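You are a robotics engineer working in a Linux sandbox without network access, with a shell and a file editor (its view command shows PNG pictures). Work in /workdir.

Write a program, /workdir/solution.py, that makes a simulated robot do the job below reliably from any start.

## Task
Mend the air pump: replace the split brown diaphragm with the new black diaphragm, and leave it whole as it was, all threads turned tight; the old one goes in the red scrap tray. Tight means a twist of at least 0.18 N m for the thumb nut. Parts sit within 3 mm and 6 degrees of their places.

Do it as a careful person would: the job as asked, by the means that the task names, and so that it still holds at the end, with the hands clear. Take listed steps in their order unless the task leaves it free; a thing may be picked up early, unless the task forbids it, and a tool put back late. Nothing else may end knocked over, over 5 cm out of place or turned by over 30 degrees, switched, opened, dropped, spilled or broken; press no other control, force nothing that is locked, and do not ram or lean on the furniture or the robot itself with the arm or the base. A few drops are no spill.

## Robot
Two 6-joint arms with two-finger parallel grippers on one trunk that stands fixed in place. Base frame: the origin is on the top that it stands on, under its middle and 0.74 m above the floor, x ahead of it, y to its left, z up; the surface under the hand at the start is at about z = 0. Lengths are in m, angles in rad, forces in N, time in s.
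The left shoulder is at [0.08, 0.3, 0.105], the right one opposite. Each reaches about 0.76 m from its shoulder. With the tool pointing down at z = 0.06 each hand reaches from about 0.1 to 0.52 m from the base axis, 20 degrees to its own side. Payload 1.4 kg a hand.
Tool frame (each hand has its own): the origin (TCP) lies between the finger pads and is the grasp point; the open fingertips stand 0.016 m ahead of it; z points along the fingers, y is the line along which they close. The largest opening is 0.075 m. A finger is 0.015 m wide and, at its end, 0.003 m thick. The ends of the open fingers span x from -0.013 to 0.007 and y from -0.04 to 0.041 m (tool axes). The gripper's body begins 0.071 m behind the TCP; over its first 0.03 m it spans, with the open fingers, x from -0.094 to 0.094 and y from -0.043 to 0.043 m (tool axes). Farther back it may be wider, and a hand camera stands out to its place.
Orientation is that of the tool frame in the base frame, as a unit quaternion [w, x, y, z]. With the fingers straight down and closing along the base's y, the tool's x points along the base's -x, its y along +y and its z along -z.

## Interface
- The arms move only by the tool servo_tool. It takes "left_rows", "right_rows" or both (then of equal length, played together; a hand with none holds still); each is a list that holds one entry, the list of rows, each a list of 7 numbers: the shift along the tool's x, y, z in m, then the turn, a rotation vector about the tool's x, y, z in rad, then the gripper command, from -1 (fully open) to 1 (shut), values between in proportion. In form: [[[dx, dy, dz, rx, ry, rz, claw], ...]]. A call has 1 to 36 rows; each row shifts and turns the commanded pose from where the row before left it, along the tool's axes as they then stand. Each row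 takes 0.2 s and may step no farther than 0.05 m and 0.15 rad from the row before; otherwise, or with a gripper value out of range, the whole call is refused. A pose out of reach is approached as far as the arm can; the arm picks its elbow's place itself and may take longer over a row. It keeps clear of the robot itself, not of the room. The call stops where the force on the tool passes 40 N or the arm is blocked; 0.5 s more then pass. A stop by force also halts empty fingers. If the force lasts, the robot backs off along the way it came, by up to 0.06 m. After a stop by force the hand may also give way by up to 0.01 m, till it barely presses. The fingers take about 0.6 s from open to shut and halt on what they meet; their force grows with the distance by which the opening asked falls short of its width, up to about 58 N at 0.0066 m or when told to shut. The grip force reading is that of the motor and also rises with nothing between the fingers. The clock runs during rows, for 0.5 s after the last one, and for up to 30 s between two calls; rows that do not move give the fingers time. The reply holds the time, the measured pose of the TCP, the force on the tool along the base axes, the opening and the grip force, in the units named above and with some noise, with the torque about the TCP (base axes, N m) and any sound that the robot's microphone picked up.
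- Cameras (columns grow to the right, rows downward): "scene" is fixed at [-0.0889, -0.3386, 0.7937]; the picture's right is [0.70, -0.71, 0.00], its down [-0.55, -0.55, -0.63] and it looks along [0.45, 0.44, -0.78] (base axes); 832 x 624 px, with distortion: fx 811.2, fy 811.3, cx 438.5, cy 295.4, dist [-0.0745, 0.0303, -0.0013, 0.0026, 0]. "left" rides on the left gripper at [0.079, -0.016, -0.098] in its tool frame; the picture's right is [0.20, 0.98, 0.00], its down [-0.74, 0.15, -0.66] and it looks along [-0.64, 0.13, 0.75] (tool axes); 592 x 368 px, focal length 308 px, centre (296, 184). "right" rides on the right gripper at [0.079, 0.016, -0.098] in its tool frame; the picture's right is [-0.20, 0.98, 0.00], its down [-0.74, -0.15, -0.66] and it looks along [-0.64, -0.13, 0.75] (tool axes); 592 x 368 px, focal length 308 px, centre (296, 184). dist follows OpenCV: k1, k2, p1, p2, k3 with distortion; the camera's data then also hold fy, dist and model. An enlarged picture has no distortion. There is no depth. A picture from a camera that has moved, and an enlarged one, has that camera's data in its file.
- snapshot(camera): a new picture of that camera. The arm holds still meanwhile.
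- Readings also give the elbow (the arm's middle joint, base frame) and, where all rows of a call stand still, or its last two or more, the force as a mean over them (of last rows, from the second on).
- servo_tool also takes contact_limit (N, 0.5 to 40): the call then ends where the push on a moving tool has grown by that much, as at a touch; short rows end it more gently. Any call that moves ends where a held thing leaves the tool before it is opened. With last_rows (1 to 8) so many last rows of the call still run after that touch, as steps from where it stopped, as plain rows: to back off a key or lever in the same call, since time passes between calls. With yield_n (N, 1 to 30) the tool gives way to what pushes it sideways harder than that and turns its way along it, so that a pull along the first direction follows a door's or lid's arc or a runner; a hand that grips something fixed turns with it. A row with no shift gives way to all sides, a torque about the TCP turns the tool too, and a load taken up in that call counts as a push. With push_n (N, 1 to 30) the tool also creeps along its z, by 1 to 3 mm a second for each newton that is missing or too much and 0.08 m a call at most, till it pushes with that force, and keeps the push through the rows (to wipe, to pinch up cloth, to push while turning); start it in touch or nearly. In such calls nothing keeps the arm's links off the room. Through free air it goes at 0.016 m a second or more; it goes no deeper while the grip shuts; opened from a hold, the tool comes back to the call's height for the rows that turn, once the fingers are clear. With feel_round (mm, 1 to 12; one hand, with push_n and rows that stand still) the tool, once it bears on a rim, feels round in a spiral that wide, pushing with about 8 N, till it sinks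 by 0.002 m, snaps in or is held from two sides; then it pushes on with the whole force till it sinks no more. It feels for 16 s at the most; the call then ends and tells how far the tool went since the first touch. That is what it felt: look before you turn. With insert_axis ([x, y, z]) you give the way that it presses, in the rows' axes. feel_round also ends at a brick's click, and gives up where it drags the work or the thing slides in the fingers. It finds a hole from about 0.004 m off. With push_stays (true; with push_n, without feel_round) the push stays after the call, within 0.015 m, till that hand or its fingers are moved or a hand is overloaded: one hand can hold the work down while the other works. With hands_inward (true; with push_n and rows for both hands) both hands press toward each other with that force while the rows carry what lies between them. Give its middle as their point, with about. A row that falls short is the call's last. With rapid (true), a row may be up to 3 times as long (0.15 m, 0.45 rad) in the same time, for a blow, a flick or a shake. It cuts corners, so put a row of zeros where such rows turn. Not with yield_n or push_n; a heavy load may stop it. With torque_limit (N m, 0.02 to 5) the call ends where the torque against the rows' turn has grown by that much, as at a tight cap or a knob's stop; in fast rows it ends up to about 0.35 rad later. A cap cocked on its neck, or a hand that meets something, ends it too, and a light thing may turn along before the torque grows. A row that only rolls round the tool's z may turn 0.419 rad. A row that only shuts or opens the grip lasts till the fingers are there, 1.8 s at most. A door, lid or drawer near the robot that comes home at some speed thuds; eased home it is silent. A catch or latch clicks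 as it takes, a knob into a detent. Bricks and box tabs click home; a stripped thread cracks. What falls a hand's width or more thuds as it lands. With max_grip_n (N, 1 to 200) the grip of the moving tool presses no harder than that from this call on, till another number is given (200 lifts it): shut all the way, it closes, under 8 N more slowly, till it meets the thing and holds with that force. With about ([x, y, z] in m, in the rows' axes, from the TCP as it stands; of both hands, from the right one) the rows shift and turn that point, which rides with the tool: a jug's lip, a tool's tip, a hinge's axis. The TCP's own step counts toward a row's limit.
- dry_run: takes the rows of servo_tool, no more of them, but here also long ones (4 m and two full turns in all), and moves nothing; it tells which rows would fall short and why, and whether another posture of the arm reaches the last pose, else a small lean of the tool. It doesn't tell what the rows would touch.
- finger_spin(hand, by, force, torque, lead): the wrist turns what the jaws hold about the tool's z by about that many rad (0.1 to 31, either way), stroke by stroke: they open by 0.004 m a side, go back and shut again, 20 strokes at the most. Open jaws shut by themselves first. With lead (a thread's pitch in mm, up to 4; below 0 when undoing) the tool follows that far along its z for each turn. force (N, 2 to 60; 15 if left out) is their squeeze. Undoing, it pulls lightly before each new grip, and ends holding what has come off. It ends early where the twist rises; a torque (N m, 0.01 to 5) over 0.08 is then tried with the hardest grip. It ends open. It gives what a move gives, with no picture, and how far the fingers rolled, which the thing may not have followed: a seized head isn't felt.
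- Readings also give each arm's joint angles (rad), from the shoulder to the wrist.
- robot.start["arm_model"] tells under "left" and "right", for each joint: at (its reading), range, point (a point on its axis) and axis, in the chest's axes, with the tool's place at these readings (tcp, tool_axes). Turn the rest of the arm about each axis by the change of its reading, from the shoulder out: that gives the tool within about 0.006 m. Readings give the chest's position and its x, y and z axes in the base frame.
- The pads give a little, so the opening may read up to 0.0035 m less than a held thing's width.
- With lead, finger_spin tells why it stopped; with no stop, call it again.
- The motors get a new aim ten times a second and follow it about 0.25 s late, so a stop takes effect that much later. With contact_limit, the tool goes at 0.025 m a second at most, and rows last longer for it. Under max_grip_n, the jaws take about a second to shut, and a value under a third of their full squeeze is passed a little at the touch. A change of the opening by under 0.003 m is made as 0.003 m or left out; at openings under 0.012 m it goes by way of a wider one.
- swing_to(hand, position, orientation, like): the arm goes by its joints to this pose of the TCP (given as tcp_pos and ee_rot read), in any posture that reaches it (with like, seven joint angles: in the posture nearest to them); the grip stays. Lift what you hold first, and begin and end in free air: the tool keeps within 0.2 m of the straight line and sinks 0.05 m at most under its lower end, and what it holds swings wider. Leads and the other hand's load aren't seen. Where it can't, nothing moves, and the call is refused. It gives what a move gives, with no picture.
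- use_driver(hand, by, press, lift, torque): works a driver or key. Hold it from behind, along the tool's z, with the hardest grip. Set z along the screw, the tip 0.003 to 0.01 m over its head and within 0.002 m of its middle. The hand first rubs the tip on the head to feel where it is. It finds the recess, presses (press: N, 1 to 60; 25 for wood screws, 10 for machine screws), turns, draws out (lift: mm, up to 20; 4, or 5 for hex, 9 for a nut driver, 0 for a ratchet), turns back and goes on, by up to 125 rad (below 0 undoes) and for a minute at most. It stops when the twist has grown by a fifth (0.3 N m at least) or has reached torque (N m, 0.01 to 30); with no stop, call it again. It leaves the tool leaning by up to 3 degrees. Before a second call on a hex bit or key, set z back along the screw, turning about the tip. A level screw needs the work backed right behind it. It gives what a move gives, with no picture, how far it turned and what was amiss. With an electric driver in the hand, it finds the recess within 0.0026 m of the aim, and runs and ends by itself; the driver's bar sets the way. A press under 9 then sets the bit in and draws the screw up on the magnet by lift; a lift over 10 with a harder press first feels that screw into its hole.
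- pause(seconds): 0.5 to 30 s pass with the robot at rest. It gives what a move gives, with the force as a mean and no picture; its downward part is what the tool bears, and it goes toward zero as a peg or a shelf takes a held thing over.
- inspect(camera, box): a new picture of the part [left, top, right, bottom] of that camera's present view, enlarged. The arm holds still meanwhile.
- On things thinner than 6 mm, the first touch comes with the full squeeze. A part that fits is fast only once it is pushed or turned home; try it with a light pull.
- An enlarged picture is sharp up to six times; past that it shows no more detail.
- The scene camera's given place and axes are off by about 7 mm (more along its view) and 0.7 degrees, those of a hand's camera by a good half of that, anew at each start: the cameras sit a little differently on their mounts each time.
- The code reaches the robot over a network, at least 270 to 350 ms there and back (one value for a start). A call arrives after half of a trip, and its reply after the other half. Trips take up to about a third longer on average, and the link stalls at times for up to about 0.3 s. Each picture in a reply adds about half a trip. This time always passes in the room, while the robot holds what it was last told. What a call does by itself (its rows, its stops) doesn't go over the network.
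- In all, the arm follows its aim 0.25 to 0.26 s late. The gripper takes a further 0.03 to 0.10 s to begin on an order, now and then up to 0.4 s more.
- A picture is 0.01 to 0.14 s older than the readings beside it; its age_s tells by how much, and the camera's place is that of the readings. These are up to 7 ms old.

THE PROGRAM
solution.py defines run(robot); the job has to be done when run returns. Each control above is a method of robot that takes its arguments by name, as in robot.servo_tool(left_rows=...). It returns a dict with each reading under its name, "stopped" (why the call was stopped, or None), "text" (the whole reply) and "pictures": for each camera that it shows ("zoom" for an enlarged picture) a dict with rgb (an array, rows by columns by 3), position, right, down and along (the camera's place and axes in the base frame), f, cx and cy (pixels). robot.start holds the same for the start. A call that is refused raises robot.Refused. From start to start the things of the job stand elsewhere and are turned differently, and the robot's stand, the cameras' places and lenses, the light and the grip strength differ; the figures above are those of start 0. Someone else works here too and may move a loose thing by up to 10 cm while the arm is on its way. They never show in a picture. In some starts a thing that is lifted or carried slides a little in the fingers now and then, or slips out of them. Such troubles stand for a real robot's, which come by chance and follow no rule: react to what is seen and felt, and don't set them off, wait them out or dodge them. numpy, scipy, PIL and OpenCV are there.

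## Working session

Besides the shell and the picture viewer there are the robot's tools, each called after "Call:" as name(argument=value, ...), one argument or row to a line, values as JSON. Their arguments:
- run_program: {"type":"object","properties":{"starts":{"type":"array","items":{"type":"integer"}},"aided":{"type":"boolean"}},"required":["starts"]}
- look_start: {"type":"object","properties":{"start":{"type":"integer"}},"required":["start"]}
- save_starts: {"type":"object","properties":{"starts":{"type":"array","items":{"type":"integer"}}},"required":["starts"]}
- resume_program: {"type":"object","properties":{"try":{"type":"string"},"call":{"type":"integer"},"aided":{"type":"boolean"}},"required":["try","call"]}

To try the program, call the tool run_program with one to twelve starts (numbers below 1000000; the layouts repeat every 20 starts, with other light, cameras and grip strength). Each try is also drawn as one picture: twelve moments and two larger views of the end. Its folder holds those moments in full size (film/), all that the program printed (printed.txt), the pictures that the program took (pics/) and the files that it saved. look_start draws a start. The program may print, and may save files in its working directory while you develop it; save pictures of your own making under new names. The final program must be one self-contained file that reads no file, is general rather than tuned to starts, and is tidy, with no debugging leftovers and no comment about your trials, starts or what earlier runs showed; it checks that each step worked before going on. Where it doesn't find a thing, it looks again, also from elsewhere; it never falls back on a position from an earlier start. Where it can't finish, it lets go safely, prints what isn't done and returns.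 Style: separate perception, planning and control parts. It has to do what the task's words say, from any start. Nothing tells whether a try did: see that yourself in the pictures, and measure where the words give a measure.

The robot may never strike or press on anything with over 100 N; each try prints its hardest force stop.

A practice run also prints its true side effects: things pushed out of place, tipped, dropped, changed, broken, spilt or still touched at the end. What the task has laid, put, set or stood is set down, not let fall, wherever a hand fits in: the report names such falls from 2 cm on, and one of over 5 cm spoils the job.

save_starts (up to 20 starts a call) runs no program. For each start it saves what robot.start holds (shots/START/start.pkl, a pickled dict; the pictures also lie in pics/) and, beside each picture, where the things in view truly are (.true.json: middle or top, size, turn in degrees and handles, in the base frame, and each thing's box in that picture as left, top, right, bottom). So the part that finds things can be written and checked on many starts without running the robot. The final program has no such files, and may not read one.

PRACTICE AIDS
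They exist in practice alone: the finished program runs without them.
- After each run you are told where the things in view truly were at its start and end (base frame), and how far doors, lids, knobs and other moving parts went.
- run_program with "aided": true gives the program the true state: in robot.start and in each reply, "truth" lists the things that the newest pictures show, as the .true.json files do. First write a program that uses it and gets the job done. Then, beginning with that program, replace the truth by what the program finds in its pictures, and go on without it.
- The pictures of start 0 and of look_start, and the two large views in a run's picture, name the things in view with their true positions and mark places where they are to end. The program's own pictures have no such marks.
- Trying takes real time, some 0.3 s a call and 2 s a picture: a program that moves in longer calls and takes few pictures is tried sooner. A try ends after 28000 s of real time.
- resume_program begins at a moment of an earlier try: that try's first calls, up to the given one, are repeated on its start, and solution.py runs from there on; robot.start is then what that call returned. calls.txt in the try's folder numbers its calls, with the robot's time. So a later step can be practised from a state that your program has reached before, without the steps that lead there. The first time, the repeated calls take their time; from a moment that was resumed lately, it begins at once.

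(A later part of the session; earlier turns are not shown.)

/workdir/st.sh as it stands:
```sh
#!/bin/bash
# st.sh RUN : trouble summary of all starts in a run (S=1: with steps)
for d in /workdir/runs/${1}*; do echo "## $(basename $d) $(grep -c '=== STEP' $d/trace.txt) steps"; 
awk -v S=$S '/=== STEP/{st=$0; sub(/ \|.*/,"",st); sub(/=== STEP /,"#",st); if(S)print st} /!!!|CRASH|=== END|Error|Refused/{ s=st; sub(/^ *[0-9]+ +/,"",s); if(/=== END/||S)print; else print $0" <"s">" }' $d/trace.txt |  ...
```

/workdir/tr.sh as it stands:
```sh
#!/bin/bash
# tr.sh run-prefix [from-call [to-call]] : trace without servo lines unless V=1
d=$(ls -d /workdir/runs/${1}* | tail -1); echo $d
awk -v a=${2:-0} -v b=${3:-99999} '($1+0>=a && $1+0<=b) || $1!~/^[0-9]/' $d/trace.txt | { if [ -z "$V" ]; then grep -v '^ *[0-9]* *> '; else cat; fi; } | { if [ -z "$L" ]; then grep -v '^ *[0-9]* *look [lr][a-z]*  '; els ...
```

```bash
cd /workdir && ./tr.sh 060_start91 998 1130 | grep -v leads | cut -c1-150; echo ...;  ./tr.sh 060_start91 1345 1530 | grep -v leads | grep -v "confirm pump" | cut -c1-150
```

```text
/workdir/runs/060_start91
 998 search thumb nut 1 -> None 
 998 search thumb nut 1 -> None 
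 998 examine thumb nut 1 [332. -231. 81.]
1005 search thumb nut 1 -> None [1.3s]
1005 search thumb nut 1 -> L0.98 S0.52 n229 v0.78 (334.9,-227.2,66.9) y30.6 t1.6 
1005 === STEP 21 screw on and tighten the thumb nut 1 | real 2106s cpu 168s sim 1828s
1005 plan_strokes thumb nut 1 right -> strokes right c0.0 -87..113 lean0 
1005 approach right thumb nut 1 (334.9,-227.2,86.4) y118.0 t180.0
1007 confirm pump L0.97 S0.93 n50 v0.21 (304.6,-170.4,9.0) y-62.6 t0.0 d [0.1 0.3 0.3]
1007 seated thumb nut 1 L0.96 S0.72 n49 [0. -0.1 -1.3 0.1 -0. 0.]
1010 confirm pump L0.94 S0.91 n54 v0.17 (304.6,-170.4,9.0) y-62.7 t0.0 d [-0. -0. -0.]
1010 seated thumb nut 1 L0.97 S0.74 n57 [0. -0.1 -1.6 0. 0. -0.]
1013 confirm pump L0.92 S0.96 n56 v0.16 (304.4,-169.8,9.0) y-62.7 t0.0 d [-0.2 0.6 -0.1]
1013 seated thumb nut 1 L0.96 S0.64 n54 [0.1 0.1 -0.9 -0. 0.2 0.]
1019 confirm pump L0.94 S0.67 n145 v0.47 (304.8,-170.7,9.0) y-62.7 t0.0 d [0.4 -0.9 0.1]
1019 seated thumb nut 1 L0.96 S0.65 n106 [-0.9 0.3 -0.3 -0.2 -0.9 0.]
1027 confirm pump L0.93 S0.60 n257 v0.71 (304.8,-171.7,9.0) y-63.8 t0.0 d [0. -0.9 -1.1]
1027 seated thumb nut 1 L0.98 S0.65 n111 [-0.1 0. 2.3 -0.2 -0.7 0.]
1036 confirm pump L0.91 S0.61 n255 v0.71 (304.4,-171.9,9.0) y-65.0 t0.0 d [-0.3 -0.2 -1.2]
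1036 seated thumb nut 1 L0.98 S0.62 n105 [-0.1 0.2 2.4 -0.4 -0.8 -0.]
1044 confirm pump L0.94 S0.61 n259 v0.72 (303.9,-172.2,9.0) y-66.1 t0.0 d [-0.5 -0.3 -1.2]
1044 seated thumb nut 1 L0.99 S0.63 n105 [-0.1 0. 2.3 0. -0.5 -0.]
1053 confirm pump L0.93 S0.65 n206 v0.80 (303.9,-172.3,9.0) y-66.1 t0.0 d [-0.1 -0.1 0.1]
1053 seated thumb nut 1 L0.99 S0.67 n112 [-0.1 0.1 2.3 -0.4 -0.9 0.]
1061 confirm pump L0.91 S0.62 n259 v0.73 (303.7,-172.5,9.0) y-66.3 t0.0 d [-0.2 -0.2 -0.2]
1061 seated thumb nut 1 L0.99 S0.59 n100 [-0.1 0.1 2.6 -0.3 -0.7 -0.]
1068 confirm pump L0.94 S0.66 n208 v0.79 (303.2,-172.9,9.0) y-66.1 t0.0 d [-0.5 -0.4 0.2]
1068 seated thumb nut 1 L0.98 S0.64 n108 [-0.1 0.1 2.4 -0.3 -0.9 -0.]
1075 confirm pump L0.93 S0.66 n210 v0.78 (303.0,-173.0,9.0) y-65.9 t0.0 d [-0.2 -0.2 0.2]
1075 seated thumb nut 1 L0.99 S0.64 n107 [-0.1 0.3 2.5 -0.4 -0.8 -0.]
1082 confirm pump L0.93 S0.69 n214 v0.81 (303.1,-173.1,9.0) y-65.9 t0.0 d [0. -0. 0.]
1082 seated thumb nut 1 L0.99 S0.68 n115 [-0.1 0.1 2.3 -0.2 -0.9 -0.]
1089 confirm pump L0.92 S0.60 n255 v0.72 (302.8,-172.9,9.0) y-66.8 t0.0 d [-0.2 0.1 -0.9]
1089 seated thumb nut 1 L0.99 S0.67 n112 [-0.1 0. 2.4 -0.2 -0.8 -0.]
1097 confirm pump L0.93 S0.67 n211 v0.79 (302.8,-173.1,9.0) y-66.8 t0.0 d [0. -0.2 0.]
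1097 seated thumb nut 1 L0.99 S0.68 n113 [-0.1 -0. 2.1 0.1 -1. 0.]
1098 twist right [329. -233. 69.] 18 0.31
1108 = -> 0.29 
1114 confirm pump L0.88 S0.59 n254 v0.71 (302.7,-173.1,9.0) y-67.0 t0.0 d [-0.1 0. -0.3]
1114 seated thumb nut 1 L0.99 S0.64 n109 [-0.1 0. 2.3 0.1 -0.7 0.]
1122 confirm pump L0.95 S0.68 n212 v0.84 (302.8,-173.2,9.0) y-66.9 t0.0 d [0.1 -0.2 0.1]
1122 seated thumb nut 1 L0.98 S0.70 n117 [-0.2 -0. 2.3 -0. -1.1 0.]
1129 confirm pump L0.93 S0.66 n205 v0.84 (302.8,-173.2,9.0) y-67.0 t0.0 d [-0. 0. -0.]
1129 seated thumb nut 1 L0.99 S0.66 n111 [-0.2 -0.1 2.3 -0.1 -1. -0.]
...
/workdir/runs/060_start91
1348 seated thumb nut 1 L0.99 S0.68 n113 [-0.1 0. 2.4 -0.2 -0.8 -0.]
1355 seated thumb nut 1 L0.98 S0.60 n101 [-0.1 0. 2.4 0. -0.8 0.]
1363 seated thumb nut 1 L0.98 S0.64 n107 [-0.1 0.3 2.6 -0.3 -0.7 -0.]
1370 seated thumb nut 1 L0.99 S0.63 n106 [-0. 0.2 2.5 -0.4 -0.7 -0.]
1372 !!! Trouble: the thumb nut 1 does not get tight.
1372 === STEP 22 screw on and tighten the thumb nut 1 | real 2726s cpu 209s sim 2286s
1372 make_safe 
1374 plan_strokes thumb nut 1 right -> strokes right c0.0 -88..112 lean0 
1374 approach right thumb nut 1 (327.1,-235.8,89.0) y116.9 t180.0
1376 seated thumb nut 1 L0.96 S0.80 n54 [-0. -0.1 -1.3 0.1 -0.2 0.]
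1378 seated thumb nut 1 L0.97 S0.74 n56 [0. 0.1 -2.1 -0. 0.1 -0.]
1381 seated thumb nut 1 L0.93 S0.65 n56 [0. 0.1 -1.2 -0.1 0.1 0.]
1387 seated thumb nut 1 L0.95 S0.59 n100 [-1.1 -0. 0. -0.1 -1.6 0.]
1395 seated thumb nut 1 L0.98 S0.66 n112 [-0.1 -0.1 2.3 0.1 -0.9 -0.]
1403 seated thumb nut 1 L0.99 S0.64 n106 [-0. 0.2 2.4 -0.4 -0.8 -0.]
1411 seated thumb nut 1 L0.99 S0.66 n110 [-0. 0.1 2.4 -0.4 -0.8 -0.]
1418 seated thumb nut 1 L0.98 S0.69 n115 [-0.1 0.1 2.5 -0.2 -0.7 -0.]
1425 seated thumb nut 1 L0.98 S0.61 n103 [-0.1 0.1 2.5 -0.5 -0.8 -0.]
1432 seated thumb nut 1 L0.99 S0.69 n116 [-0.2 -0. 2.2 -0.1 -0.9 0.]
1433 twist right [327. -236. 69.] 18 0.31
1443 = -> 0.25 
1448 seated thumb nut 1 L0.98 S0.65 n109 [-0.1 0.1 2.2 -0.1 -0.8 -0.]
1455 seated thumb nut 1 L0.99 S0.65 n109 [-0.1 0.1 2.4 -0.2 -1. -0.]
1462 seated thumb nut 1 L0.99 S0.63 n106 [-0.1 0.1 2. -0.2 -0.9 -0.]
1464 twist right [325. -236. 69.] 20 0.31
1469 = -> 0.33 
1471 === STEP 23 make sure that the thumb nut 1 is tight | real 2928s cpu 220s sim 2421s
1471 plan_strokes thumb nut 1 right -> strokes right c0.0 -88..112 lean0 
1471 approach right thumb nut 1 (324.9,-235.9,88.5) y117.0 t180.0
1473 seated thumb nut 1 L0.98 S0.74 n49 [-0.1 0. -1.6 -0. -0.2 -0.]
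1476 seated thumb nut 1 L0.99 S0.69 n53 [-0. 0.1 -1.9 -0.2 -0. -0.]
1479 seated thumb nut 1 L0.97 S0.56 n49 [-0. 0.2 -0.9 -0.3 0.2 0.]
1485 seated thumb nut 1 L0.97 S0.62 n105 [-0.7 0.2 -0.3 -0.4 -0.7 -0.]
1487 twist right [325. -234. 67.] 18 0.31
1492 = -> 0.41 
1494 === STEP 24 make sure that the thumb nut 2 is tight | real 2979s cpu 223s sim 2460s
1494 plan_strokes thumb nut 2 right -> strokes right c0.0 -63..137 lean0 
1494 approach right thumb nut 2 (291.5,-106.6,86.1) y-142.7 t180.0
1496 seated thumb nut 2 L0.97 S0.76 n50 [0. 0.1 2.4 -0.2 0.1 -0.]
1498 seated thumb nut 2 L0.96 S0.79 n60 [-0.2 0.1 2.3 -0.5 -0.2 -0.]
1500 seated thumb nut 2 L0.95 S0.65 n54 [-0.2 0.1 1.4 -0.6 -0.4 0.]
1504 seated thumb nut 2 L0.96 S0.62 n103 [-0.4 1.1 -0.6 -1.4 -0.5 -0.]
1506 twist right [292. -106. 66.] 18 0.31
1514 = -> 0.45 
1516 === STEP 25 check the work | real 3031s cpu 226s sim 2496s
1519 seated thumb nut 1 L0.98 S0.77 n52 [-0.2 -0.1 0.5 0.1 -0.3 -0.]
1521 seated thumb nut 2 L0.96 S0.65 n43 [0.1 0.1 2. -0.1 0.1 -0.]
1523 seated cover L0.96 S0.90 n149 [-0.6 -0.1 0.5 0.2 0. -0.3]
1525 confirm scrap tray L0.83 S0.93 n72 v0.89 (296.4,-329.6,9.0) y89.4 t0.0 d [0.9 0.5 -0.2]
1527 confirm old diaphragm L0.98 S0.76 n67 v0.77 (292.1,-330.2,16.0) y29.4 t0.0 d [2. 1.3 0.]
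1528 === END DONE real 3071s cpu 240s sim 2541s
```

```bash
cd /workdir && cat src/32_find.py
```

```text
# ======================================================================================
# Perception: finding the parts
# ======================================================================================

TOES = 0.115  # how far ahead the robot's feet reach
LEAFLET = 0.2  # how far behind the board's middle the leaflet, with its pictures of the parts, begins at the latest


class Likeness:
    """Tells how well a part's colour fills its outline at a pose, and ends there."""
    SAMPLES = np.mgrid[0:1:26j, 0:1:26j].reshape(2, -1).T

    def __init__(self, views, part, bench=None):
        self.views, self.part, self.shapes = views, part, part.shapes
        self.others, twins = (bench.others(part), bench.twins(part)) if bench else ([], [])
        self.colour, self.patch = next(iter(part.patches.items()))
        self.points = edge_points(self.patch, 12 * MM)
        self.middle = (self.points.min(0) + self.points.max(0)) / 2 if part.period else np.array(part.kind.pinch)
        self.taken = [view.mask(clouds(self.others)) for view in views]
        self.explained = [cv2.dilate(view.mask(clouds(twins)), np.ones((7, 7), np.uint8)) for view in views]

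    def in_view(self, pose, view, taken, explained):
        uv, camera = view.project(apply(pose, self.points)), inv(pose) @ view.pose
        pad = 0.2 * np.ptp(uv, axis=0).min() + 1
        uv = uv.min(0) - pad + self.SAMPLES * (np.ptp(uv, axis=0) + 2 * pad)
        rays = view.rays(uv) @ camera[:3, :3].T
        depths = hits(camera[:3, 3], rays, self.patch)
        inside = np.isfinite(depths) & (depths < hits(camera[:3, 3], rays, self.shapes) + 1e-6)
        coloured, shown = sample(view.match(self.colour), uv), view.shows(uv, 0) & (sample(explained, uv) == 0)
        if self.colour == BLACK and (shown & inside).any() and (shown & ~inside).any():
            shades = sample(view.tones, uv)[:, 0]
            dark = np.percentile(shades[shown & inside], 65)
            step = max(np.percentile(shades[shown & ~inside], 35) - dark, 0.4)
            coloured = coloured * np.clip(2 - 3 * (shades - dark) / step, 0, 1)
        shown &= (sample(taken, uv) == 0) | inside & (coloured > 0.5)
        area = max((shown & inside).sum(), 1)
        fill, spill = coloured[shown & inside].sum() / area, coloured[shown & ~inside].sum() / area
        return fill / (1 + 1.4 * spill), (shown & inside).sum() / max(inside.sum(), 1)

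    def __call__(self, pose):
        """The likeness, and the share of the part that shows in each view."""
        results = [self.in_view(pose, *view) for view in zip(self.views, self.taken, self.explained)]
        likeness, shown = np.array(results).T
        return likeness @ shown / max(shown.sum(), 1e-6), shown

    def score(self, pose):
        likeness, shown = self(pose)
        return likeness * min(1, 0.4 + shown.mean())

    def climb(self, pose, axes):
        """The pose nearby that is most alike, after shifts along and turns about these of the six axes."""
        best, extent = self.score(pose), np.ptp(self.points, axis=0).max()
        axes = [axis for axis in axes if axis < 3 or None not in self.part.patches]
        for size, axis, sign in product(np.array([4, 4, 2, 2, 1, 1]) * extent / 30, axes, (-1, 1)):
            step = np.eye(3)[axis % 3] * sign * size
            trial = (flat(*step) if axis < 3 else about(apply(pose, self.middle), step * 2 / extent)) @ pose
            score = self.score(trial)
            if score > best:
                pose, best = trial, score
        return pose


def snapped(judge, poses):
    """The poses, each slid over the top to where its outline best meets edges in the views; the best first."""
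    shifts, found = np.mgrid[-9:9:13j, -9:9:13j, :1].reshape(3, -1).T * MM, []
    grains = [view.grain(max(1, 1 * MM * view.f / norm(view.eye - poses[0][:3, 3]))) for view in judge.views]
    for pose in poses:
        total, count, middle = np.zeros(len(shifts)), 20, apply(pose, judge.middle)
        for view, grain in zip(judge.views, grains):
            points, uv, normals = (rows[::2] for rows in outline(view, judge.shapes, pose, judge.others))
            moves = view.project(apply(pose, points) + shifts[:, None])
            doubled = np.c_[normals[:, 0] ** 2 - normals[:, 1] ** 2, 2 * normals.prod(1)]
            total += ((sample(grain, moves) * doubled).sum(2) * view.shows(moves)).sum(1)
            count += len(points)
        found.append((total.max() / count, flat(*shifts[total.argmax()]) @ pose))
    return [pose for _, pose in sorted(found, key=lambda entry: -entry[0]) if not is_buried(judge, pose)]


def twisted(part, pose):
    """The pose, turned a little either way about the vertical if that makes a difference."""
    return [about(pose[:3, 3], UP * yaw * DEG) @ pose for yaw in (range(-6, 7, 2) if part.period else [0])]


class Sighting:
    """A part's pose, fitted to views from a guess, and how much speaks for it."""
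    FLAT = 3 * MM, 3 * MM, 0, 0, 0, 0.04
    FREE = 3 * MM, 3 * MM, 3 * MM, 0.12, 0.12, 0.12

    def __init__(self, judge, guess, spread=FLAT, start=None):
        fit = Fit(judge.views, judge.shapes, guess, spread, judge.others, start, level=spread is self.FLAT)
        self.pose, self.support, self.found = fit.pose, fit.support, fit.found
        self.likeness, shown = judge(fit.pose)
        self.shown = shown.mean()
        self.score = (self.likeness + self.support) * min(1, 0.4 + self.shown)
        alike = self.likeness > 0.4 and self.support > 0.25 and self.likeness + self.support > 0.9 and self.found > 10
        self.good = alike or self.support > 0.6 and self.support * self.found > 55


def best_of(sightings):
    return max((sighting for sighting in sightings if sighting and sighting.good), key=lambda s: s.score, default=None)


def blobs(judge, board):
    """The middles of the patches in the first view that have a part's colour and size and lie on or near the board."""
    view, found, middles = judge.views[0], [], []
    mask = (view.match(judge.colour) > 0.5) & (view.covered == 0) & (judge.explained[0] == 0)
    for shade in np.arange(-0.9, -2.8, -0.3) if judge.colour == BLACK else [np.inf]:
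        darker = (mask & (view.tones[..., 0] < view.grey[0] + shade)).astype(np.uint8)
        darker = cv2.morphologyEx(darker, cv2.MORPH_OPEN, np.ones((3, 3)))
        _, _, stats, centres = cv2.connectedComponentsWithStats(darker)
        for area, centre in zip(stats[1:, cv2.CC_STAT_AREA], centres[1:]):
            spot = view.on_plane(centre, BOARD_TOP + judge.middle[2])
            share = area / (np.ptp(judge.points, axis=0)[:2].prod() * (view.f / norm(spot - view.eye)) ** 2)
            near = spot[0] > TOES and beyond_rim(board, spot) < 0.15 and apply(inv(board), spot)[1] < LEAFLET
            if near and 0.12 < share < 4:
                found.append((abs(np.log(share)) + sample(judge.taken[0], centre[None])[0], np.sqrt(area), centre))
    for _, size, centre in sorted(found, key=lambda entry: entry[0]):
        if all(norm(centre - other) > size / 3 for other in middles):
            middles.append(centre)
    return middles[:8]


def turns(part, tilt):
    if part.period:
        return np.arange(0, part.period, 15 * DEG)
    return np.arange(24) * 15 * DEG if 0 < tilt < np.pi else [0.0]


def centred(judge, pose, point):
    return flat(*point - apply(pose, judge.middle)) @ pose


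def lying_poses(judge, bench, pixel):
    """The poses at which a part could lie on something level, with its colour at this pixel of the first view."""
    part, heights = judge.part, np.arange(70) * MM
    for tilt in part.kind.tilts:
        lying = part.resting(tilt)
        spots = np.array([judge.views[0].on_plane(pixel, height + apply(lying, judge.middle)[2]) for height in heights])
        levels = bench.levels(spots, part)
        for spot in spots[np.abs(levels - heights) < 0.5 * MM]:
            yield from (centred(judge, flat(yaw=yaw) @ lying, spot) for yaw in turns(part, tilt))


def propped_poses(judge, pixel, pose):
    """The poses of a part at any slant, at the height where the views agree best on what is at this pixel."""
    part = judge.part
    spots = [judge.views[0].on_plane(pixel, height) for height in np.arange(8, 100, 6) * MM]
    spot = max(spots, key=lambda spot: judge.score(centred(judge, pose, spot)))
    for tilt, (roll, pitch) in product(part.kind.tilts, part.kind.slants):
        slanted = frame(rot([0, tilt + pitch * DEG, 0]) @ rot([roll * DEG, 0, 0]))
        yield from (centred(judge, flat(yaw=yaw) @ slanted, spot) for yaw in turns(part, tilt))


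def depths_of(judge, pose):
    """How deep the points of the part, at this pose, lie in the other things; below 0 outside them."""
    points = apply(pose, edge_points(judge.shapes))
    depths = [(shape.offsets - points @ shape.normals.T).min(1) for shape in judge.others if shape.normals is not None]
    return np.max(depths + [np.minimum(BOARD_TOP - points[:, 2], 0)], 0)


def is_buried(judge, pose):
    return (depths_of(judge, pose) > 3 * MM).mean() > 0.1


def is_afloat(judge, pose):
    return depths_of(judge, pose).max() < -7 * MM


def likeliest(judge, poses, count):
    """The best of the poses, with scores; by its edges too for a part that is not coloured all over."""
    def promise(pose):
        if None in judge.part.patches:
            fit = Fit(judge.views[:2], judge.shapes, pose, [2 * MM] * 2 + [0] * 3 + [0.1], reaches=(4, 2, 1))
            return judge.score(pose) / 2 + fit.support * min(1, fit.count / 30)
        return judge.score(pose)

    ranked = sorted(((promise(pose), pose) for pose in poses), key=lambda entry: -entry[0])
    return list(islice((entry for entry in ranked if not is_buried(judge, entry[1])), count))


def leads(view, part, bench):
    """The points at which a part may be, to judge by one view, with scores."""
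    judge = Likeness([view], part, bench)
    found = [entry for pixel in blobs(judge, bench.board)
             for entry in likeliest(judge, lying_poses(judge, bench, pixel), 1)]
    return [(score - 2 * beyond_rim(bench.board, pose[:3, 3]), apply(pose, part.kind.pinch))
            for score, pose in found if score > 0.3]


def search(views, part, bench):
    """The best sighting of a part in the first view, judged by all views, if it is a convincing one."""
    judge, starts = Likeness(views, part, bench), []
    ranked = [(likeliest(judge, lying_poses(judge, bench, pixel), 4), pixel) for pixel in blobs(judge, bench.board)]
    for lying, pixel in sorted((entry for entry in ranked if entry[0]), key=lambda entry: -entry[0][0][0])[:2]:
        if part.period:
            poses = [near for _, pose in lying for near in twisted(part, judge.climb(pose, (0, 1, 5)))]
        else:
            poses = list(lying_poses(judge, bench, pixel))
        starts += [(pose, False) for pose in snapped(judge, poses)[:6]]
        if part.seat is not None:
            propped = likeliest(judge, propped_poses(judge, pixel, lying[0][1]), 3)
            starts += [(judge.climb(pose, range(6)), True) for _, pose in propped]
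    if part.seat is not None and not bench.pump.lost:
        starts.append((raised(bench.pump.pose @ part.seat, 3 * MM), True))
    sightings = []
    for pose, propped in starts:
        slanted = propped or abs(np.sin(tilt_of(pose))) > 0.1
        sighting = Sighting(judge, pose, Sighting.FREE if slanted else Sighting.FLAT)
        sighting.score -= 0.1 * propped + (0.6 * sighting.support if part.kind is NUT else 0)
        convincing = sighting.likeness > 0.5 and sighting.support > 0.4 and sighting.shown > 0.5
        if convincing and not is_buried(judge, sighting.pose) and not is_afloat(judge, sighting.pose):
            sightings.append(sighting)
    return best_of(sightings)


def sight_again(views, part, bench):
    """A sighting of a loose part, or of the pump, about where it was."""
    judge = Likeness(views, part, bench)
    sightings = [Sighting(judge, part.pose)]
    if sightings[0].support < 0.65:
        sightings += [Sighting(judge, pose) for pose in snapped(judge, twisted(part, part.pose))[:2]]
    return best_of(sightings)


def sight_seated(views, part, bench):
    """The best sighting of a part on its pins, at any height."""
    guess, judge = raised(bench.pump.pose @ part.seat, 3 * MM), Likeness(views, part, bench)
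    play, swing = (0.7 * MM, (0.01, 0.07, 0.015)) if part.period else (0.5 * MM, (0.02, 0.02, 0))
    spread = play, play, 8 * MM, *swing
    return best_of(Sighting(judge, guess, spread, raised(guess, dz * MM)) for dz in (-3, 0.5, 4, 8))


def sight_held(views, part, tool, grasp, gap, slipped):
    """A sighting of a held part, whose pose is that of the tool moved by as much as the part has slid."""
    squash = np.diag([1, gap / part.kind.width if gap < 0.88 * part.kind.width else 1, 1, 1])
    held = copy(part)
    patches = {colour: placed(shapes, squash @ grasp) for colour, shapes in part.patches.items()}
    held.kind = replace(part.kind, patches=patches)
    judge = Likeness(views, held)
    if not slipped:
        return Sighting(judge, tool, (0.5 * MM, 0.7 * MM, 2 * MM, 0.01, 0.02, 0.015))
    along, swing = (3 * MM, 0.15) if part.period else (0.3 * MM, 0.03)
    starts = [moved(tool, np.array([0, 0, z * MM, 0, k * swing, 0]))
              for z, k in ((4, 0), (8, 0), (-4, 0), (2, 1), (2, -1))]
    return max((Sighting(judge, tool, (along, 0.7 * MM, 6 * MM, 0.01, swing, 0.015), start) for start in starts),
               key=lambda sighting: sighting.score)


def sight_stud(views, nut, bench):
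    """The nut's seat on the pump, from its stud, beside which the cover has some play."""
    seat = bench.pump.pose @ nut.seat
    fit = Fit(views, STUD, seat, [1 * MM] * 2 + [0] * 4, placed(nut.shapes, nut.pose), reaches=(8, 6, 4, 3, 2, 1.5, 1))
    return inv(bench.pump.pose) @ fit.pose if fit.support > 0.3 and fit.found > 10 else nut.seat


def pump_stays_down(view, bench, part, rise):
    """Whether the pump stands as it did, rather than tipping over an edge after a part that has been lifted."""
    def support(tip):
        return Fit([view], bench.pump.shapes, bench.pump.pose @ tip, [1 * MM] * 2 + [0] * 3 + [0.005],
                   placed(part.shapes, part.pose)).support

    edges = np.array([(78, 0, 0), (-78, 0, 0), (0, 28, 0), (0, -28, 0)]) * MM
    tips = [about(edge, np.cross(UP, edge) * rise / (edge @ (edge - part.seat[:3, 3]))) for edge in edges]
    return support(np.eye(4)) > min(0.55, max(support(tip) for tip in tips))


def intruder(view, patch, bench, load):
    """A loose part that turns out to lie on a patch of the board which was thought to be bare."""
    bare = (view.mask([patch]) > 0) & (view.mask(clouds(bench.others())) == 0) & (view.covered == 0)
    for part in bench.loose(load):
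        if bare.sum() > 50 and view.match(next(iter(part.patches)))[bare].mean() > 0.1:
            for score, point in leads(view, part, bench):
                near = norm(point - patch.mean(0)) < 0.1 and point[2] < 0.035
                if score > 0.7 and near and norm(point - part.pose[:3, 3]) > 0.03:
                    return part
    return None


def is_on_pins(part, sits):
    """Whether a part, at this pose in the pump's frame, has its holes over its pins."""
    off = difference(part.seat, sits)
    straight = tilt_of(sits) < 10 * DEG and (not part.period or abs(off[5]) < 4 * DEG)
    return straight and norm(off[:2]) < 3 * MM and off[2] < part.kind.entry - 1.5 * MM


def is_seated(part):
    return part.sits is not None and is_on_pins(part, part.sits) and abs(lift_of(part)) < 3 * MM


def lift_of(part):
    """How far above its seat a part sits."""
    return part.sits[2, 3] - part.seat[2, 3]


def touches_something(bench, part):
    outline = apply(part.pose, edge_points(part.shapes))
    around = np.vstack([outline + 3 * MM * spoke for spoke in Cylinder.spokes(np.arange(4) * np.pi / 2)])
    return bench.levels(around, part).max() > BOARD_TOP + 2 * MM


def lies_in_tray(bench, part):
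    middle = apply(inv(bench.tray.pose) @ part.pose, part.kind.pinch)
    return np.abs(middle[:2]).max() < 0.035 and middle[2] < 0.022
```

```bash
cd /workdir && S=1 N=50 ./st.sh 060_start88; V=1 ./tr.sh 060_start88 425 512 | grep -v leads | cut -c1-170
```

```text
## 060_start88 30 steps
 0 #0 find board with left hand
 9 #1 find board with right hand
 18 #2 find pump
 25 #3 find scrap tray
 32 #4 find new diaphragm
 40 #5 take off thumb nut 1
 43 pump is not to be seen where it was.
 43 #6 find pump
 53 #7 take off thumb nut 1
 277 #8 take off thumb nut 2
 399 #9 take off cover
 427 #10 take off lever
 452 #11 put old diaphragm in scrap tray
 482 left hand does not get to its place (it falls short).
 482 #12 put old diaphragm in scrap tray
 493 #13 fit new diaphragm
 509 pump is not to be seen where it was.
 509 #14 find pump
 560 #15 fit new diaphragm
 591 #16 fit lever
 626 #17 fit cover
 925 no hand can bring cover to its place.
 925 #18 find cover
 934 #19 fit cover
1242 no hand can bring cover to its place.
1242 #20 find cover
1251 #21 fit cover
1341 #22 screw on and tighten thumb nut 1
1542 #23 screw on and tighten thumb nut 2
1700 #24 make sure that thumb nut 1 is tight
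1766 #25 make sure that thumb nut 1 is tight
1877 #26 make sure that thumb nut 1 is tight
1919 #27 make sure that thumb nut 1 is tight
1943 #28 make sure that thumb nut 2 is tight
1961 #29 check work
1973 === END DONE real 3972s cpu 288s sim 3242s
/workdir/runs/060_start88
 425 > r 1r [399.8 -145.4 30.3] F [0.4 0.7 0.1] Mz -0.01 gap 71.7 
 426 > r 3r [399.3 -145.5 58.5] F [-0.1 0.5 -1.5] Mz 0.03 gap 71.7 
 427 confirm cover L0.81 S0.80 n157 v0.58 (404.4,-123.6,9.0) y87.6 t0.0 d [0.6 -0.3 -0.1]
 427 === STEP 10 take off the lever | real 867s cpu 68s sim 742s
 427 look_inside 
 428 > r 30r [214.2 -448.8 173.2] F [0.2 0.1 1.] Mz 0.0 gap 71.7 
 429 > l 17r [361.1 70.7 121.8] F [-1.8 1.1 -0.9] Mz -0.01 gap 41.3 
 430 confirm pump L0.75 S0.73 n349 v0.89 (382.4,103.3,9.0) y-80.7 t0.0 d [0. -0. -0.]
 430 seated lever L0.96 S0.83 n107 [-0. -0.1 0.2 -0. 2.5 -0.3]
 430 park lever
 431 > dry every row is in reach
 431 plan lever -> transfer left c3.6 reach c1.8 (381.8,106.3,47.2) y-81.0 t2.5 tool[-81. -9.5 -0.] 
 431 pick lever transfer left c3.6 reach c1.8 (381.8,106.3,47.2) y-81.0 t2.5 tool[-81. -9.5 -0.]
 431 approach left lever (383.8,93.7,65.1) y99.0 t170.5
 432 > l 1r [361.7 70.8 121.6] F [1.6 -2.8 0.4] Mz 0.04 gap 34.3 
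 433 > l 26r [388.5 87.9 95.1] F [1.9 0. 0.5] Mz -0.02 gap 34.3 
 434 confirm pump L0.83 S0.74 n304 v0.25 (382.5,103.3,9.0) y-80.7 t0.0 d [0.1 0. 0.1]
 434 seated lever L0.99 S0.85 n153 [-0.1 -0.1 0.6 0.2 4.6 0.1]
 435 > l 1r [386.2 84.9 88.5] F [-0.3 -0.1 0.1] Mz 0.01 gap 34.3 
 436 > l 1r [386.7 84.6 84.7] F [-2.7 0.7 -1.] Mz 0.02 gap 34.3 
 437 confirm pump L0.88 S0.71 n287 v0.29 (382.5,103.4,9.0) y-80.8 t0.0 d [-0. 0.1 -0.1]
 437 seated lever L1.00 S0.92 n176 [-0. -0.2 0.6 0.3 4.9 0.1]
 438 > l 2r [388.2 85.6 65.3] F [-0.1 0.2 1.] Mz -0.03 gap 34.3 
 439 > l 1r [387.6 84.8 63.3] F [4.8 -2.3 1.1] Mz 0.0 gap 34.3 
 440 confirm pump L0.86 S0.70 n307 v0.25 (382.5,103.6,9.0) y-80.8 t0.0 d [0. 0.2 -0.]
 440 seated lever L0.98 S0.78 n189 [0.1 -0.2 0.7 -0.3 3.7 -0.]
 441 > l 1r max_grip_n=20 [388.2 85.8 62.1] F [-5.7 3.7 0.3] Mz 0.01 gap 17.1 
 443 > l 6r [387.3 85.1 94.3] F [-1.3 1.2 -2.3] Mz -0.06 gap 17.1 
 444 held lever gap17.1 [14.2 0.1 13.2] L0.64 S0.89 n128 [0.4 0. 1.9 0.5] | slip L0.63 S0.96 n139 [1.1 -0.1 0.7 1.]
 444 reach_for left -> reach c1.8 (311.9,330.7,9.0) y-2.3 t0.0 tool[-2. -11.1 0.7] 
 444 set_down left reach c1.8 (311.9,330.7,9.0) y-2.3 t0.0 tool[-2. -11.1 0.7] 0.025
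 445 > l 23r [333.7 311.7 50.5] F [0.7 -0.3 0.7] Mz 0.0 gap 17.1 
 446 held lever gap17.1 [14.2 0.1 13.2] L0.87 S0.73 n105 [0.4 -0. 1.9 0.4] | slip L0.86 S0.75 n109 [1.1 -0.2 0.7 0.9]
 447 > l 2r [333.5 312.2 30.4] F [0.1 -0.1 1.] Mz 0.0 gap 17.1 
 448 > l 3r [333.4 311.4 24.] F [0.6 1. 3.3] Mz 0.03 gap 17.1 
 449 > l 1r [334. 316.1 24.4] F [1.4 1.5 3.3] Mz -0.01 gap 34.3 
 450 > l 3r [330.8 313.2 48.9] F [0.4 0. -1.1] Mz 0.0 gap 34.3 
 451 > l 1r [336.9 315.1 56.7] F [-3.8 -0.3 -1.6] Mz 0.05 gap 34.3 
 452 confirm lever L0.64 S0.87 n148 v1.00 (310.7,330.4,9.0) y-2.0 t0.0 d [-1.2 -0.3 0.3]
 452 === STEP 11 put the old diaphragm in the scrap tray | real 915s cpu 74s sim 792s
 452 pull_off 
 453 > l 13r [220.7 445.1 168.7] F [-0.5 -1.1 -1.1] Mz -0.02 gap 34.3 
 454 > l 1r [220.8 445. 168.7] F [0.1 0.7 -0.7] Mz 0.0 gap 44.4 
 455 > r 1r [213.8 -448.5 173.2] F [0.9 0.5 -0.3] Mz -0.02 gap 44.4 
 456 > dry every row is in reach
 456 fits_both hold right [12. -13. 22.] [154.7 7.4 -29.1] transfer left c0.5 reach c0.0 (380.5,115.4,31.0) y84.2 t0.0 tool[84.2 10. -0.] -> True 
 456 hold_down hold right [12. -13. 22.] [154.7 7.4 -29.1]
 457 > r 1r max_grip_n=10 [213.5 -448.2 172.7] F [-0.3 -0.2 0.] Mz 0.03 gap 0.0 
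 458 > r 36r [394.8 22.8 109.5] F [-2.2 -3.8 -1.6] Mz 0.01 gap 0.0 
 459 > r 4r [371.7 67.1 94.6] F [0. 0.6 -0.1] Mz -0.06 gap 0.0 
 460 confirm pump L0.76 S0.70 n346 v0.76 (382.7,103.5,9.0) y-80.6 t0.0 d [0.3 -0.1 0.2]
 461 > r 3r [371.4 65.5 60.7] F [-0.6 -1.5 1.3] Mz 0.01 gap 0.0 
 462 confirm pump L0.79 S0.62 n331 v0.82 (382.8,103.6,9.0) y-80.6 t0.0 d [0. 0.1 -0.1]
 463 > r 2r [373. 66.6 46.6] F [2. 3.8 -0.3] Mz 0.0 gap 0.0 
 465 > r 1r [376. 64.3 45.8] F [0.4 0.5 0.7] Mz 0.02 gap 0.0 
 466 > r 1r [374.2 63.9 44.] F [-0.2 -0.4 0.5] Mz 0.02 gap 0.0 
 467 > r 1r [374.5 64.2 44.4] F [-1.5 -2. -0.7] Mz 0.06 gap 0.0 
 468 > r 3r [374.9 64.9 43.1] F [0.7 0.1 1.2] Mz -0.02 gap 0.0 
 469 > r 7r [374. 64.7 42.1] F [0.4 0.4 5.2] Mz -0.02 gap 0.0 
 469 approach left old diaphragm (381.0,117.6,49.5) y-95.6 t170.0
 470 > l 22r [381.7 105.6 98.9] F [2.3 0. 0.7] Mz -0.06 gap 44.4 
 471 confirm pump L0.83 S0.76 n260 v0.51 (382.8,103.4,9.0) y-80.6 t0.0 d [-0. -0.2 0.1]
 471 seated old diaphragm L0.92 S0.83 n83 [-0. -0.1 0.3 0.1 0.1 -0.]
 472 > l 3r [382.1 105.5 68.3] F [1.3 -0.8 0.5] Mz 0.01 gap 44.4 
 473 confirm pump L0.82 S0.74 n269 v0.47 (382.8,103.4,9.0) y-80.5 t0.0 d [0. 0.1 0.1]
 473 seated old diaphragm L0.98 S0.77 n88 [-0. -0. 0.5 -0. 0.1 0.]
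 474 > l 2r [382.8 104.3 45.] F [-0.1 0.8 3.6] Mz 0.01 gap 44.4 
 475 confirm pump L0.84 S0.77 n306 v0.40 (382.7,103.5,9.0) y-80.5 t0.0 d [-0.1 0. -0.]
 475 seated old diaphragm L0.99 S0.82 n104 [0. -0. 0.7 -0.2 0. 0.]
 476 > l 1r max_grip_n=45 [384.3 103.6 44.9] F [0.6 0.3 1.1] Mz 0.01 gap 26.2 ['heard: pop']
 477 > r 7r [373.8 63.1 40.2] F [-0.6 -0.1 11.8] Mz 0.0 gap 0.0 
 478 > l 5r [384. 103.1 45.8] F [-1.9 1.7 -6.7] Mz -0.03 gap 26.2 ['heard: snap']
 479 > r 1r [373.8 63. 40.2] F [-1.1 -1.3 12.2] Mz -0.01 gap 0.0 
 480 > l 5r [384.2 103.3 45.4] F [-1.4 0.7 0.1] Mz 0.11 gap 26.2 
 481 > r 11r [374.8 64.2 42.9] F [-0.9 -3. 0.9] Mz -0.02 gap 0.0 
 482 > l 4r [383.6 117.9 61.2] F [-1.7 0.5 -13.2] Mz 0.04 gap 26.2 
 482 !!! Trouble: the left hand does not get to its place (it falls short).
 482 === STEP 12 put the old diaphragm in the scrap tray | real 986s cpu 85s sim 859s
 482 make_safe 
 483 > l 5r [382. 110.2 137.5] F [-2.8 1.2 -0.8] Mz 0.02 gap 26.2 ['heard: pop']
 484 > r 7r [375. 62.7 96.7] F [-1. -1.2 -1.] Mz 0.0 gap 0.0 
 484 fetch old diaphragm
 484 reach_for left -> reach c0.5 (255.3,-91.5,16.0) y53.4 t0.0 tool[53.6 10.2 -0.4] 
 484 set_down left reach c0.5 (255.3,-91.5,16.0) y53.4 t0.0 tool[53.6 10.2 -0.4] 0.03
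 485 > r 36r [234.8 -445.5 171.1] F [0.5 0.8 0.5] Mz 0.05 gap 0.0 
 486 > r 4r [213. -448.8 172.1] F [0.2 0.2 0.2] Mz 0.0 gap 0.0 
 487 > l 12r [258.3 -89.1 67.3] F [-1.3 2.8 0.2] Mz -0.01 gap 26.2 
 488 held old diaphragm gap26.2 [-1.6 0. 17.1] L0.99 S0.76 n73 [0.1 0.1 0.5 0.2] | slip L0.98 S0.66 n64 [0. 0.1 1.2 -1.]
 488 confirm scrap tray L0.86 S0.89 n85 v0.75 (255.7,-92.1,9.0) y53.5 t0.0 d [0.4 -0.6 0.1]
 489 > l 3r [258.1 -89.1 39.] F [0. -0.8 0.4] Mz 0.06 gap 26.2 
 490 > l 3r [257.5 -91.3 31.5] F [1.3 -0.8 2.1] Mz 0.02 gap 26.2 
 491 > l 1r [257. -91.6 30.] F [0.8 -0.1 0.8] Mz 0.0 gap 44.1 
 492 > l 3r [255.8 -89.8 55.9] F [1. -0.7 -2.] Mz -0.04 gap 44.1 
 493 confirm old diaphragm L0.92 S0.81 n93 v0.88 (253.6,-94.7,16.0) y53.4 t0.0 d [-1.7 -3.2 0.]
 493 === STEP 13 fit the new diaphragm | real 1014s cpu 86s sim 883s
 493 fetch new diaphragm
 494 > dry every row is in reach
 494 plan new diaphragm -> transfer left c0.5 reach c0.0 (309.2,264.8,9.0) y-15.0 t0.0 tool[-15. 0. 0.] 
 494 pick new diaphragm transfer left c0.5 reach c0.0 (309.2,264.8,9.0) y-15.0 t0.0 tool[-15. 0. 0.]
 494 approach left new diaphragm (309.2,264.8,27.0) y165.0 t180.0
 495 > l 27r [316.9 251.9 82.1] F [1.5 -1.1 2.3] Mz 0.02 gap 44.1 
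 496 confirm new diaphragm L0.81 S0.77 n78 v1.00 (309.2,264.7,9.0) y0.0 t0.0 d [-0. -0.2 0.]
 497 > l 3r [315.5 251.7 51.9] F [-0.2 -0.8 1.3] Mz 0.06 gap 44.1 
 498 > l 1r [316.7 252.2 50.1] F [-0.1 0.3 1.2] Mz 0.0 gap 44.1 
 499 confirm new diaphragm L0.71 S0.68 n78 v1.00 (309.3,264.7,9.0) y0.0 t0.0 d [0.1 0. 0.]
 500 > l 2r [317.6 252.6 28.] F [0.6 0.5 1.7] Mz -0.01 gap 44.1 
 501 confirm new diaphragm L0.50 S0.64 n82 v1.00 (309.4,264.6,9.0) y0.0 t0.0 d [0.1 -0.1 0.]
 502 > l 1r max_grip_n=15 [316.8 253.6 27.6] F [0.9 0.7 0.] Mz -0.03 gap 15.4 
 504 > l 5r [316.6 254.3 55.3] F [-1.6 0.4 -1.3] Mz 0.0 gap 15.4 
 505 held new diaphragm gap15.4 [-1. -0. 17.1] L0.81 S0.56 n50 [-0. 0. 0.1 0.4] | slip L0.80 S0.63 n56 [-0. 0. -0.1 0.8]
 505 reach_for left -> reach c0.4 (380.7,115.3,31.0) y-140.5 t0.0 tool[-140.8 0. 0.1] 
 505 engage left new diaphragm reach c0.4 (380.7,115.3,31.0) y-140.5 t0.0 tool[-140.8 0. 0.1]
 505 line_up left new diaphragm reach c0.4 (380.7,115.3,31.0) y-140.5 t0.0 tool[-140.8 0. 0.1]
 506 > l 25r [386.7 110.3 83.1] F [-2.6 4.1 -0.4] Mz -0.02 gap 15.4 
 507 > l 1r [386.9 109.9 79.4] F [2.5 -2.6 1.8] Mz 0.05 gap 15.4 
 509 held new diaphragm gap15.4 [-1. -0. 17.1] L0.73 S0.54 n183 [-0. 0.2 0.4 -0.6] | slip L0.73 S0.43 n148 [0. 0.2 1.3 -3.5]
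 509 confirm pump L0.47 S0.12 n153 v0.58 BAD (382.7,103.9,9.0) y-80.6 t0.0 d [-0. 0.5 -0.1]
 509 !!! Trouble: the pump is not to be seen where it was.
 509 === STEP 14 find the pump | real 1049s cpu 89s sim 912s
 509 make_safe 
 510 > l 4r [386.7 109.2 106.5] F [5.8 -2. 1.4] Mz -0.04 gap 15.4 
 511 > l 36r [242.9 432.8 169.4] F [1.1 1.7 0.8] Mz -0.1 gap 15.4 
 512 > l 6r [217.3 441.7 171.3] F [0.2 1. -0.5] Mz -0.02 gap 15.4 
```

```bash
cd /workdir && grep -ho "heard: [^']*" runs/05[4-9]*/trace.txt runs/060*/trace.txt | sort | uniq -c; ./tr.sh 060_start88 626 740 | grep -v leads | grep -v "confirm cover" | cut -c1-190; echo; ./tr.sh 060_start88 1251 1345 | grep -v leads | grep -v "confirm cover" | cut -c1-190
```

```text
     43 heard: pop
     55 heard: snap
      1 heard: thud
/workdir/runs/060_start88
 626 confirm pump L0.83 S0.68 n644 v0.24 (383.0,124.0,9.0) y-79.1 t0.0 d [-0.1 0. -0.]
 626 seated lever L1.00 S0.87 n356 [-0.1 -0.4 0.9 0.7 3.1 0.3]
 626 === STEP 17 fit the cover | real 1445s cpu 120s sim 1200s
 626 fetch cover
 626 plan cover -> None 
 626 park cover
 627 plan cover -> transfer right c4.4 reach c0.4 (404.4,-123.6,9.0) y87.6 t0.0 tool[87.6 0. 0.] 
 627 pick cover transfer right c4.4 reach c0.4 (404.4,-123.6,9.0) y87.6 t0.0 tool[87.6 0. 0.]
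 628 approach right cover (404.4,-123.6,38.0) y-92.4 t180.0
 642 held cover gap55.6 [-0.1 0. 30.] L0.82 S0.87 n137 [-0.2 0.1 -0.2 0.5] | slip L0.83 S0.92 n145 [0.7 0.1 -0.3 0.3]
 642 reach_for right -> reach c4.0 (326.2,-0.1,9.0) y-32.3 t0.0 tool[-32.1 -0.4 -0.3] 
 642 set_down right reach c4.0 (326.2,-0.1,9.0) y-32.3 t0.0 tool[-32.1 -0.4 -0.3] 0.025
 647 held cover gap55.6 [-0.1 0. 30.] L0.79 S0.96 n152 [0. 0.1 0.1 0.1] | slip L0.80 S0.96 n150 [0.3 0.1 0. 0.]
 653 plan cover -> None 
 653 park cover
 654 plan cover -> transfer right c4.0 reach c0.0 (323.2,0.3,9.0) y-32.2 t0.0 tool[-32.2 0. 0.] 
 654 pick cover transfer right c4.0 reach c0.0 (323.2,0.3,9.0) y-32.2 t0.0 tool[-32.2 0. 0.]
 654 approach right cover (323.2,0.3,38.0) y147.8 t180.0
 665 held cover gap55.6 [-1.8 -0. 27.3] L0.81 S0.95 n156 [-0.2 0.1 0.2 0.1] | slip L0.81 S0.95 n155 [-0.4 0. 0.4 0.1]
 665 reach_for right -> reach c4.0 (326.2,-0.1,9.0) y-32.3 t0.0 tool[-32.2 -0. -0.2] 
 665 set_down right reach c4.0 (326.2,-0.1,9.0) y-32.3 t0.0 tool[-32.2 -0. -0.2] 0.025
 670 held cover gap55.6 [-1.8 -0. 27.3] L0.82 S0.93 n154 [-0.2 0.1 0.2 0.2] | slip L0.82 S0.93 n153 [-0.3 0.1 0.4 0.1]
 675 plan cover -> None 
 675 park cover
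 676 plan cover -> transfer right c4.0 reach c0.0 (326.1,0.8,9.0) y-32.4 t0.0 tool[-32.4 -0. 0.] 
 676 pick cover transfer right c4.0 reach c0.0 (326.1,0.8,9.0) y-32.4 t0.0 tool[-32.4 -0. 0.]
 676 approach right cover (326.1,0.8,38.0) y147.6 t180.0
 688 held cover gap55.6 [0.2 0.1 28.7] L0.80 S0.97 n151 [-0.1 0.1 -0.2 -0.1] | slip L0.80 S0.97 n155 [-0.7 0. -0.1 0.1]
 688 reach_for right -> reach c4.0 (326.2,-0.1,9.0) y-32.3 t0.0 tool[-32.3 0.3 -0.4] 
 688 set_down right reach c4.0 (326.2,-0.1,9.0) y-32.3 t0.0 tool[-32.3 0.3 -0.4] 0.025
 693 held cover gap55.6 [0.2 0.1 28.7] L0.81 S0.96 n149 [-0.1 0.1 -0.2 -0.1] | slip L0.80 S0.96 n149 [-0.3 0.1 -0.1 -0.]
 698 plan cover -> None 
 698 park cover
 699 plan cover -> transfer right c4.0 reach c0.0 (325.3,-1.0,9.0) y-32.4 t0.0 tool[-32.4 0. 0.] 
 699 pick cover transfer right c4.0 reach c0.0 (325.3,-1.0,9.0) y-32.4 t0.0 tool[-32.4 0. 0.]
 699 approach right cover (325.3,-1.0,38.0) y147.6 t180.0
 713 held cover gap55.6 [-0.2 0.1 27.7] L0.81 S0.96 n152 [-0.2 0.1 -0.3 -0.] | slip L0.81 S0.96 n153 [-0.4 0. -0.2 -0.]
 713 reach_for right -> reach c4.0 (326.2,-0.1,9.0) y-32.3 t0.0 tool[-32.3 -0.1 -0.4] 
 713 set_down right reach c4.0 (326.2,-0.1,9.0) y-32.3 t0.0 tool[-32.3 -0.1 -0.4] 0.025
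 718 held cover gap55.6 [-0.2 0.1 27.7] L0.79 S0.96 n152 [-0.2 0.1 -0.3 -0.] | slip L0.79 S0.96 n152 [-0.3 0.1 -0.2 -0.]
 724 plan cover -> None 
 724 park cover
 725 plan cover -> transfer right c4.0 reach c0.0 (325.1,0.6,9.0) y-32.3 t0.0 tool[-32.3 0. 0.] 
 725 pick cover transfer right c4.0 reach c0.0 (325.1,0.6,9.0) y-32.3 t0.0 tool[-32.3 0. 0.]
 725 approach right cover (325.1,0.6,38.0) y147.7 t180.0
 737 held cover gap55.6 [-0.2 0.1 28.4] L0.82 S0.96 n153 [-0.1 0.1 -0.1 -0.] | slip L0.82 S0.97 n155 [-0.2 0. -0. -0.]
 737 reach_for right -> reach c4.0 (326.2,-0.1,9.0) y-32.3 t0.0 tool[-32.4 -0.1 -0.4] 
 737 set_down right reach c4.0 (326.2,-0.1,9.0) y-32.3 t0.0 tool[-32.4 -0.1 -0.4] 0.025

/workdir/runs/060_start88
1251 search cover -> L0.81 S0.87 n370 v0.94 (327.2,-0.1,9.0) y147.6 t0.0 [2.0s]
1251 === STEP 21 fit the cover | real 2337s cpu 204s sim 2066s
1251 fetch cover
1251 plan cover -> None 
1251 park cover
1252 plan cover -> transfer right c5.6 reach c0.9 (327.2,-0.1,9.0) y-32.4 t0.0 tool[147.6 0. -0.] 
1252 pick cover transfer right c5.6 reach c0.9 (327.2,-0.1,9.0) y-32.4 t0.0 tool[147.6 0. -0.]
1252 approach right cover (327.2,-0.1,38.0) y-32.4 t180.0
1266 held cover gap55.6 [-0. 0.1 29.7] L0.87 S0.91 n145 [-0. 0.2 -0.2 0.3] | slip L0.87 S0.91 n145 [0. 0.2 -0.3 0.4]
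1266 reach_for right -> reach c4.7 (299.9,31.0,9.0) y-62.3 t0.0 tool[117.7 -0.5 -0.3] 
1266 set_down right reach c4.7 (299.9,31.0,9.0) y-62.3 t0.0 tool[117.7 -0.5 -0.3] 0.025
1271 held cover gap55.6 [-0. 0.1 29.7] L0.95 S0.83 n133 [-0.1 0.2 -0.2 0.5] | slip L0.97 S0.85 n136 [0.2 0.2 -0.3 0.4]
1277 plan cover -> None 
1277 park cover
1278 plan cover -> transfer right c5.0 reach c0.4 (301.2,31.0,9.0) y-62.0 t0.0 tool[-62. -0. -0.] 
1278 pick cover transfer right c5.0 reach c0.4 (301.2,31.0,9.0) y-62.0 t0.0 tool[-62. -0. -0.]
1278 approach right cover (301.2,31.0,38.0) y118.0 t180.0
1291 held cover gap55.6 [-0.8 -0. 29.] L0.88 S0.94 n149 [-0.3 0.1 -0.3 0.1] | slip L0.90 S0.94 n153 [-1.2 0. 0.1 0.2]
1291 reach_for right -> reach c4.6 (299.9,31.0,9.0) y117.7 t0.0 tool[117.7 -0.2 -0.1] 
1291 set_down right reach c4.6 (299.9,31.0,9.0) y117.7 t0.0 tool[117.7 -0.2 -0.1] 0.025
1297 held cover gap55.6 [-0.8 -0. 29.] L0.94 S0.86 n138 [-0.1 0.2 -0.1 0.] | slip L0.95 S0.86 n137 [-0.3 0.2 -0. 0.1]
1305 plan cover -> transfer left c2.7 reach c1.1 (300.6,31.2,9.0) y117.5 t0.0 tool[-62.5 -12. -0.] 
1305 pick cover transfer left c2.7 reach c1.1 (300.6,31.2,9.0) y117.5 t0.0 tool[-62.5 -12. -0.]
1307 approach left cover (299.7,32.9,37.8) y117.5 t168.0
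1319 held cover gap55.6 [2.5 0. 27.1] L0.65 S0.94 n169 [0.2 -0. -0.1 0.1] | slip L0.63 S0.94 n168 [0.4 -0.1 -0.3 0.1]
1319 reach_for left -> reach c1.5 (383.0,124.0,31.0) y100.9 t0.0 tool[-79. -12. -0.1] 
1319 engage left cover reach c1.5 (383.0,124.0,31.0) y100.9 t0.0 tool[-79. -12. -0.1]
1319 line_up left cover reach c1.5 (383.0,124.0,31.0) y100.9 t0.0 tool[-79. -12. -0.1]
1322 confirm pump L0.88 S0.73 n696 v0.93 (383.1,123.7,9.0) y-78.8 t0.0 d [0.1 -0.2 0.3]
1327 held cover gap55.6 [2.5 0. 27.1] L0.68 S0.94 n340 [0.2 -0. -0.1 0.1] | slip L0.68 S0.94 n338 [0.3 -0.1 -0.3 0.1]
1331 held cover gap55.6 [2.5 0. 27.1] L0.72 S0.94 n338 [0.2 -0. -0. 0.1] | slip L0.72 S0.95 n341 [0.4 -0.1 -0.2 0.1]
1331 = -> (-0.0,0.0,22.0) y180.0 t0.0 [1.7s]
1335 = -> (383.1,123.7,31.0) y101.2 t0.0 [2.2s]
1336 let_go left cover
1341 confirm pump L0.81 S0.84 n289 v0.55 (383.2,123.2,9.0) y-78.9 t0.0 d [0.1 -0.5 -0.1]
1341 seated cover L0.81 S0.92 n289 [0.2 -0.1 0.6 0.1 0.5 0.1]
1341 === STEP 22 screw on and tighten the thumb nut 1 | real 2506s cpu 216s sim 2219s
1341 start_nut thumb nut 1
1341 fetch thumb nut 1
1342 plan thumb nut 1 -> transfer left c2.2 reach c0.6 (251.1,183.0,9.0) y-15.0 t0.0 tool[-15. -12. 0.] [1.1s]
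1342 pick thumb nut 1 transfer left c2.2 reach c0.6 (251.1,183.0,9.0) y-15.0 t0.0 tool[-15. -12. 0.]
1342 approach left thumb nut 1 (249.2,183.5,28.3) y165.0 t168.0
1345 confirm thumb nut 1 L0.84 S0.83 n58 v1.00 (251.1,183.0,9.0) y0.0 t0.0 d [0. 0. -0.]
```

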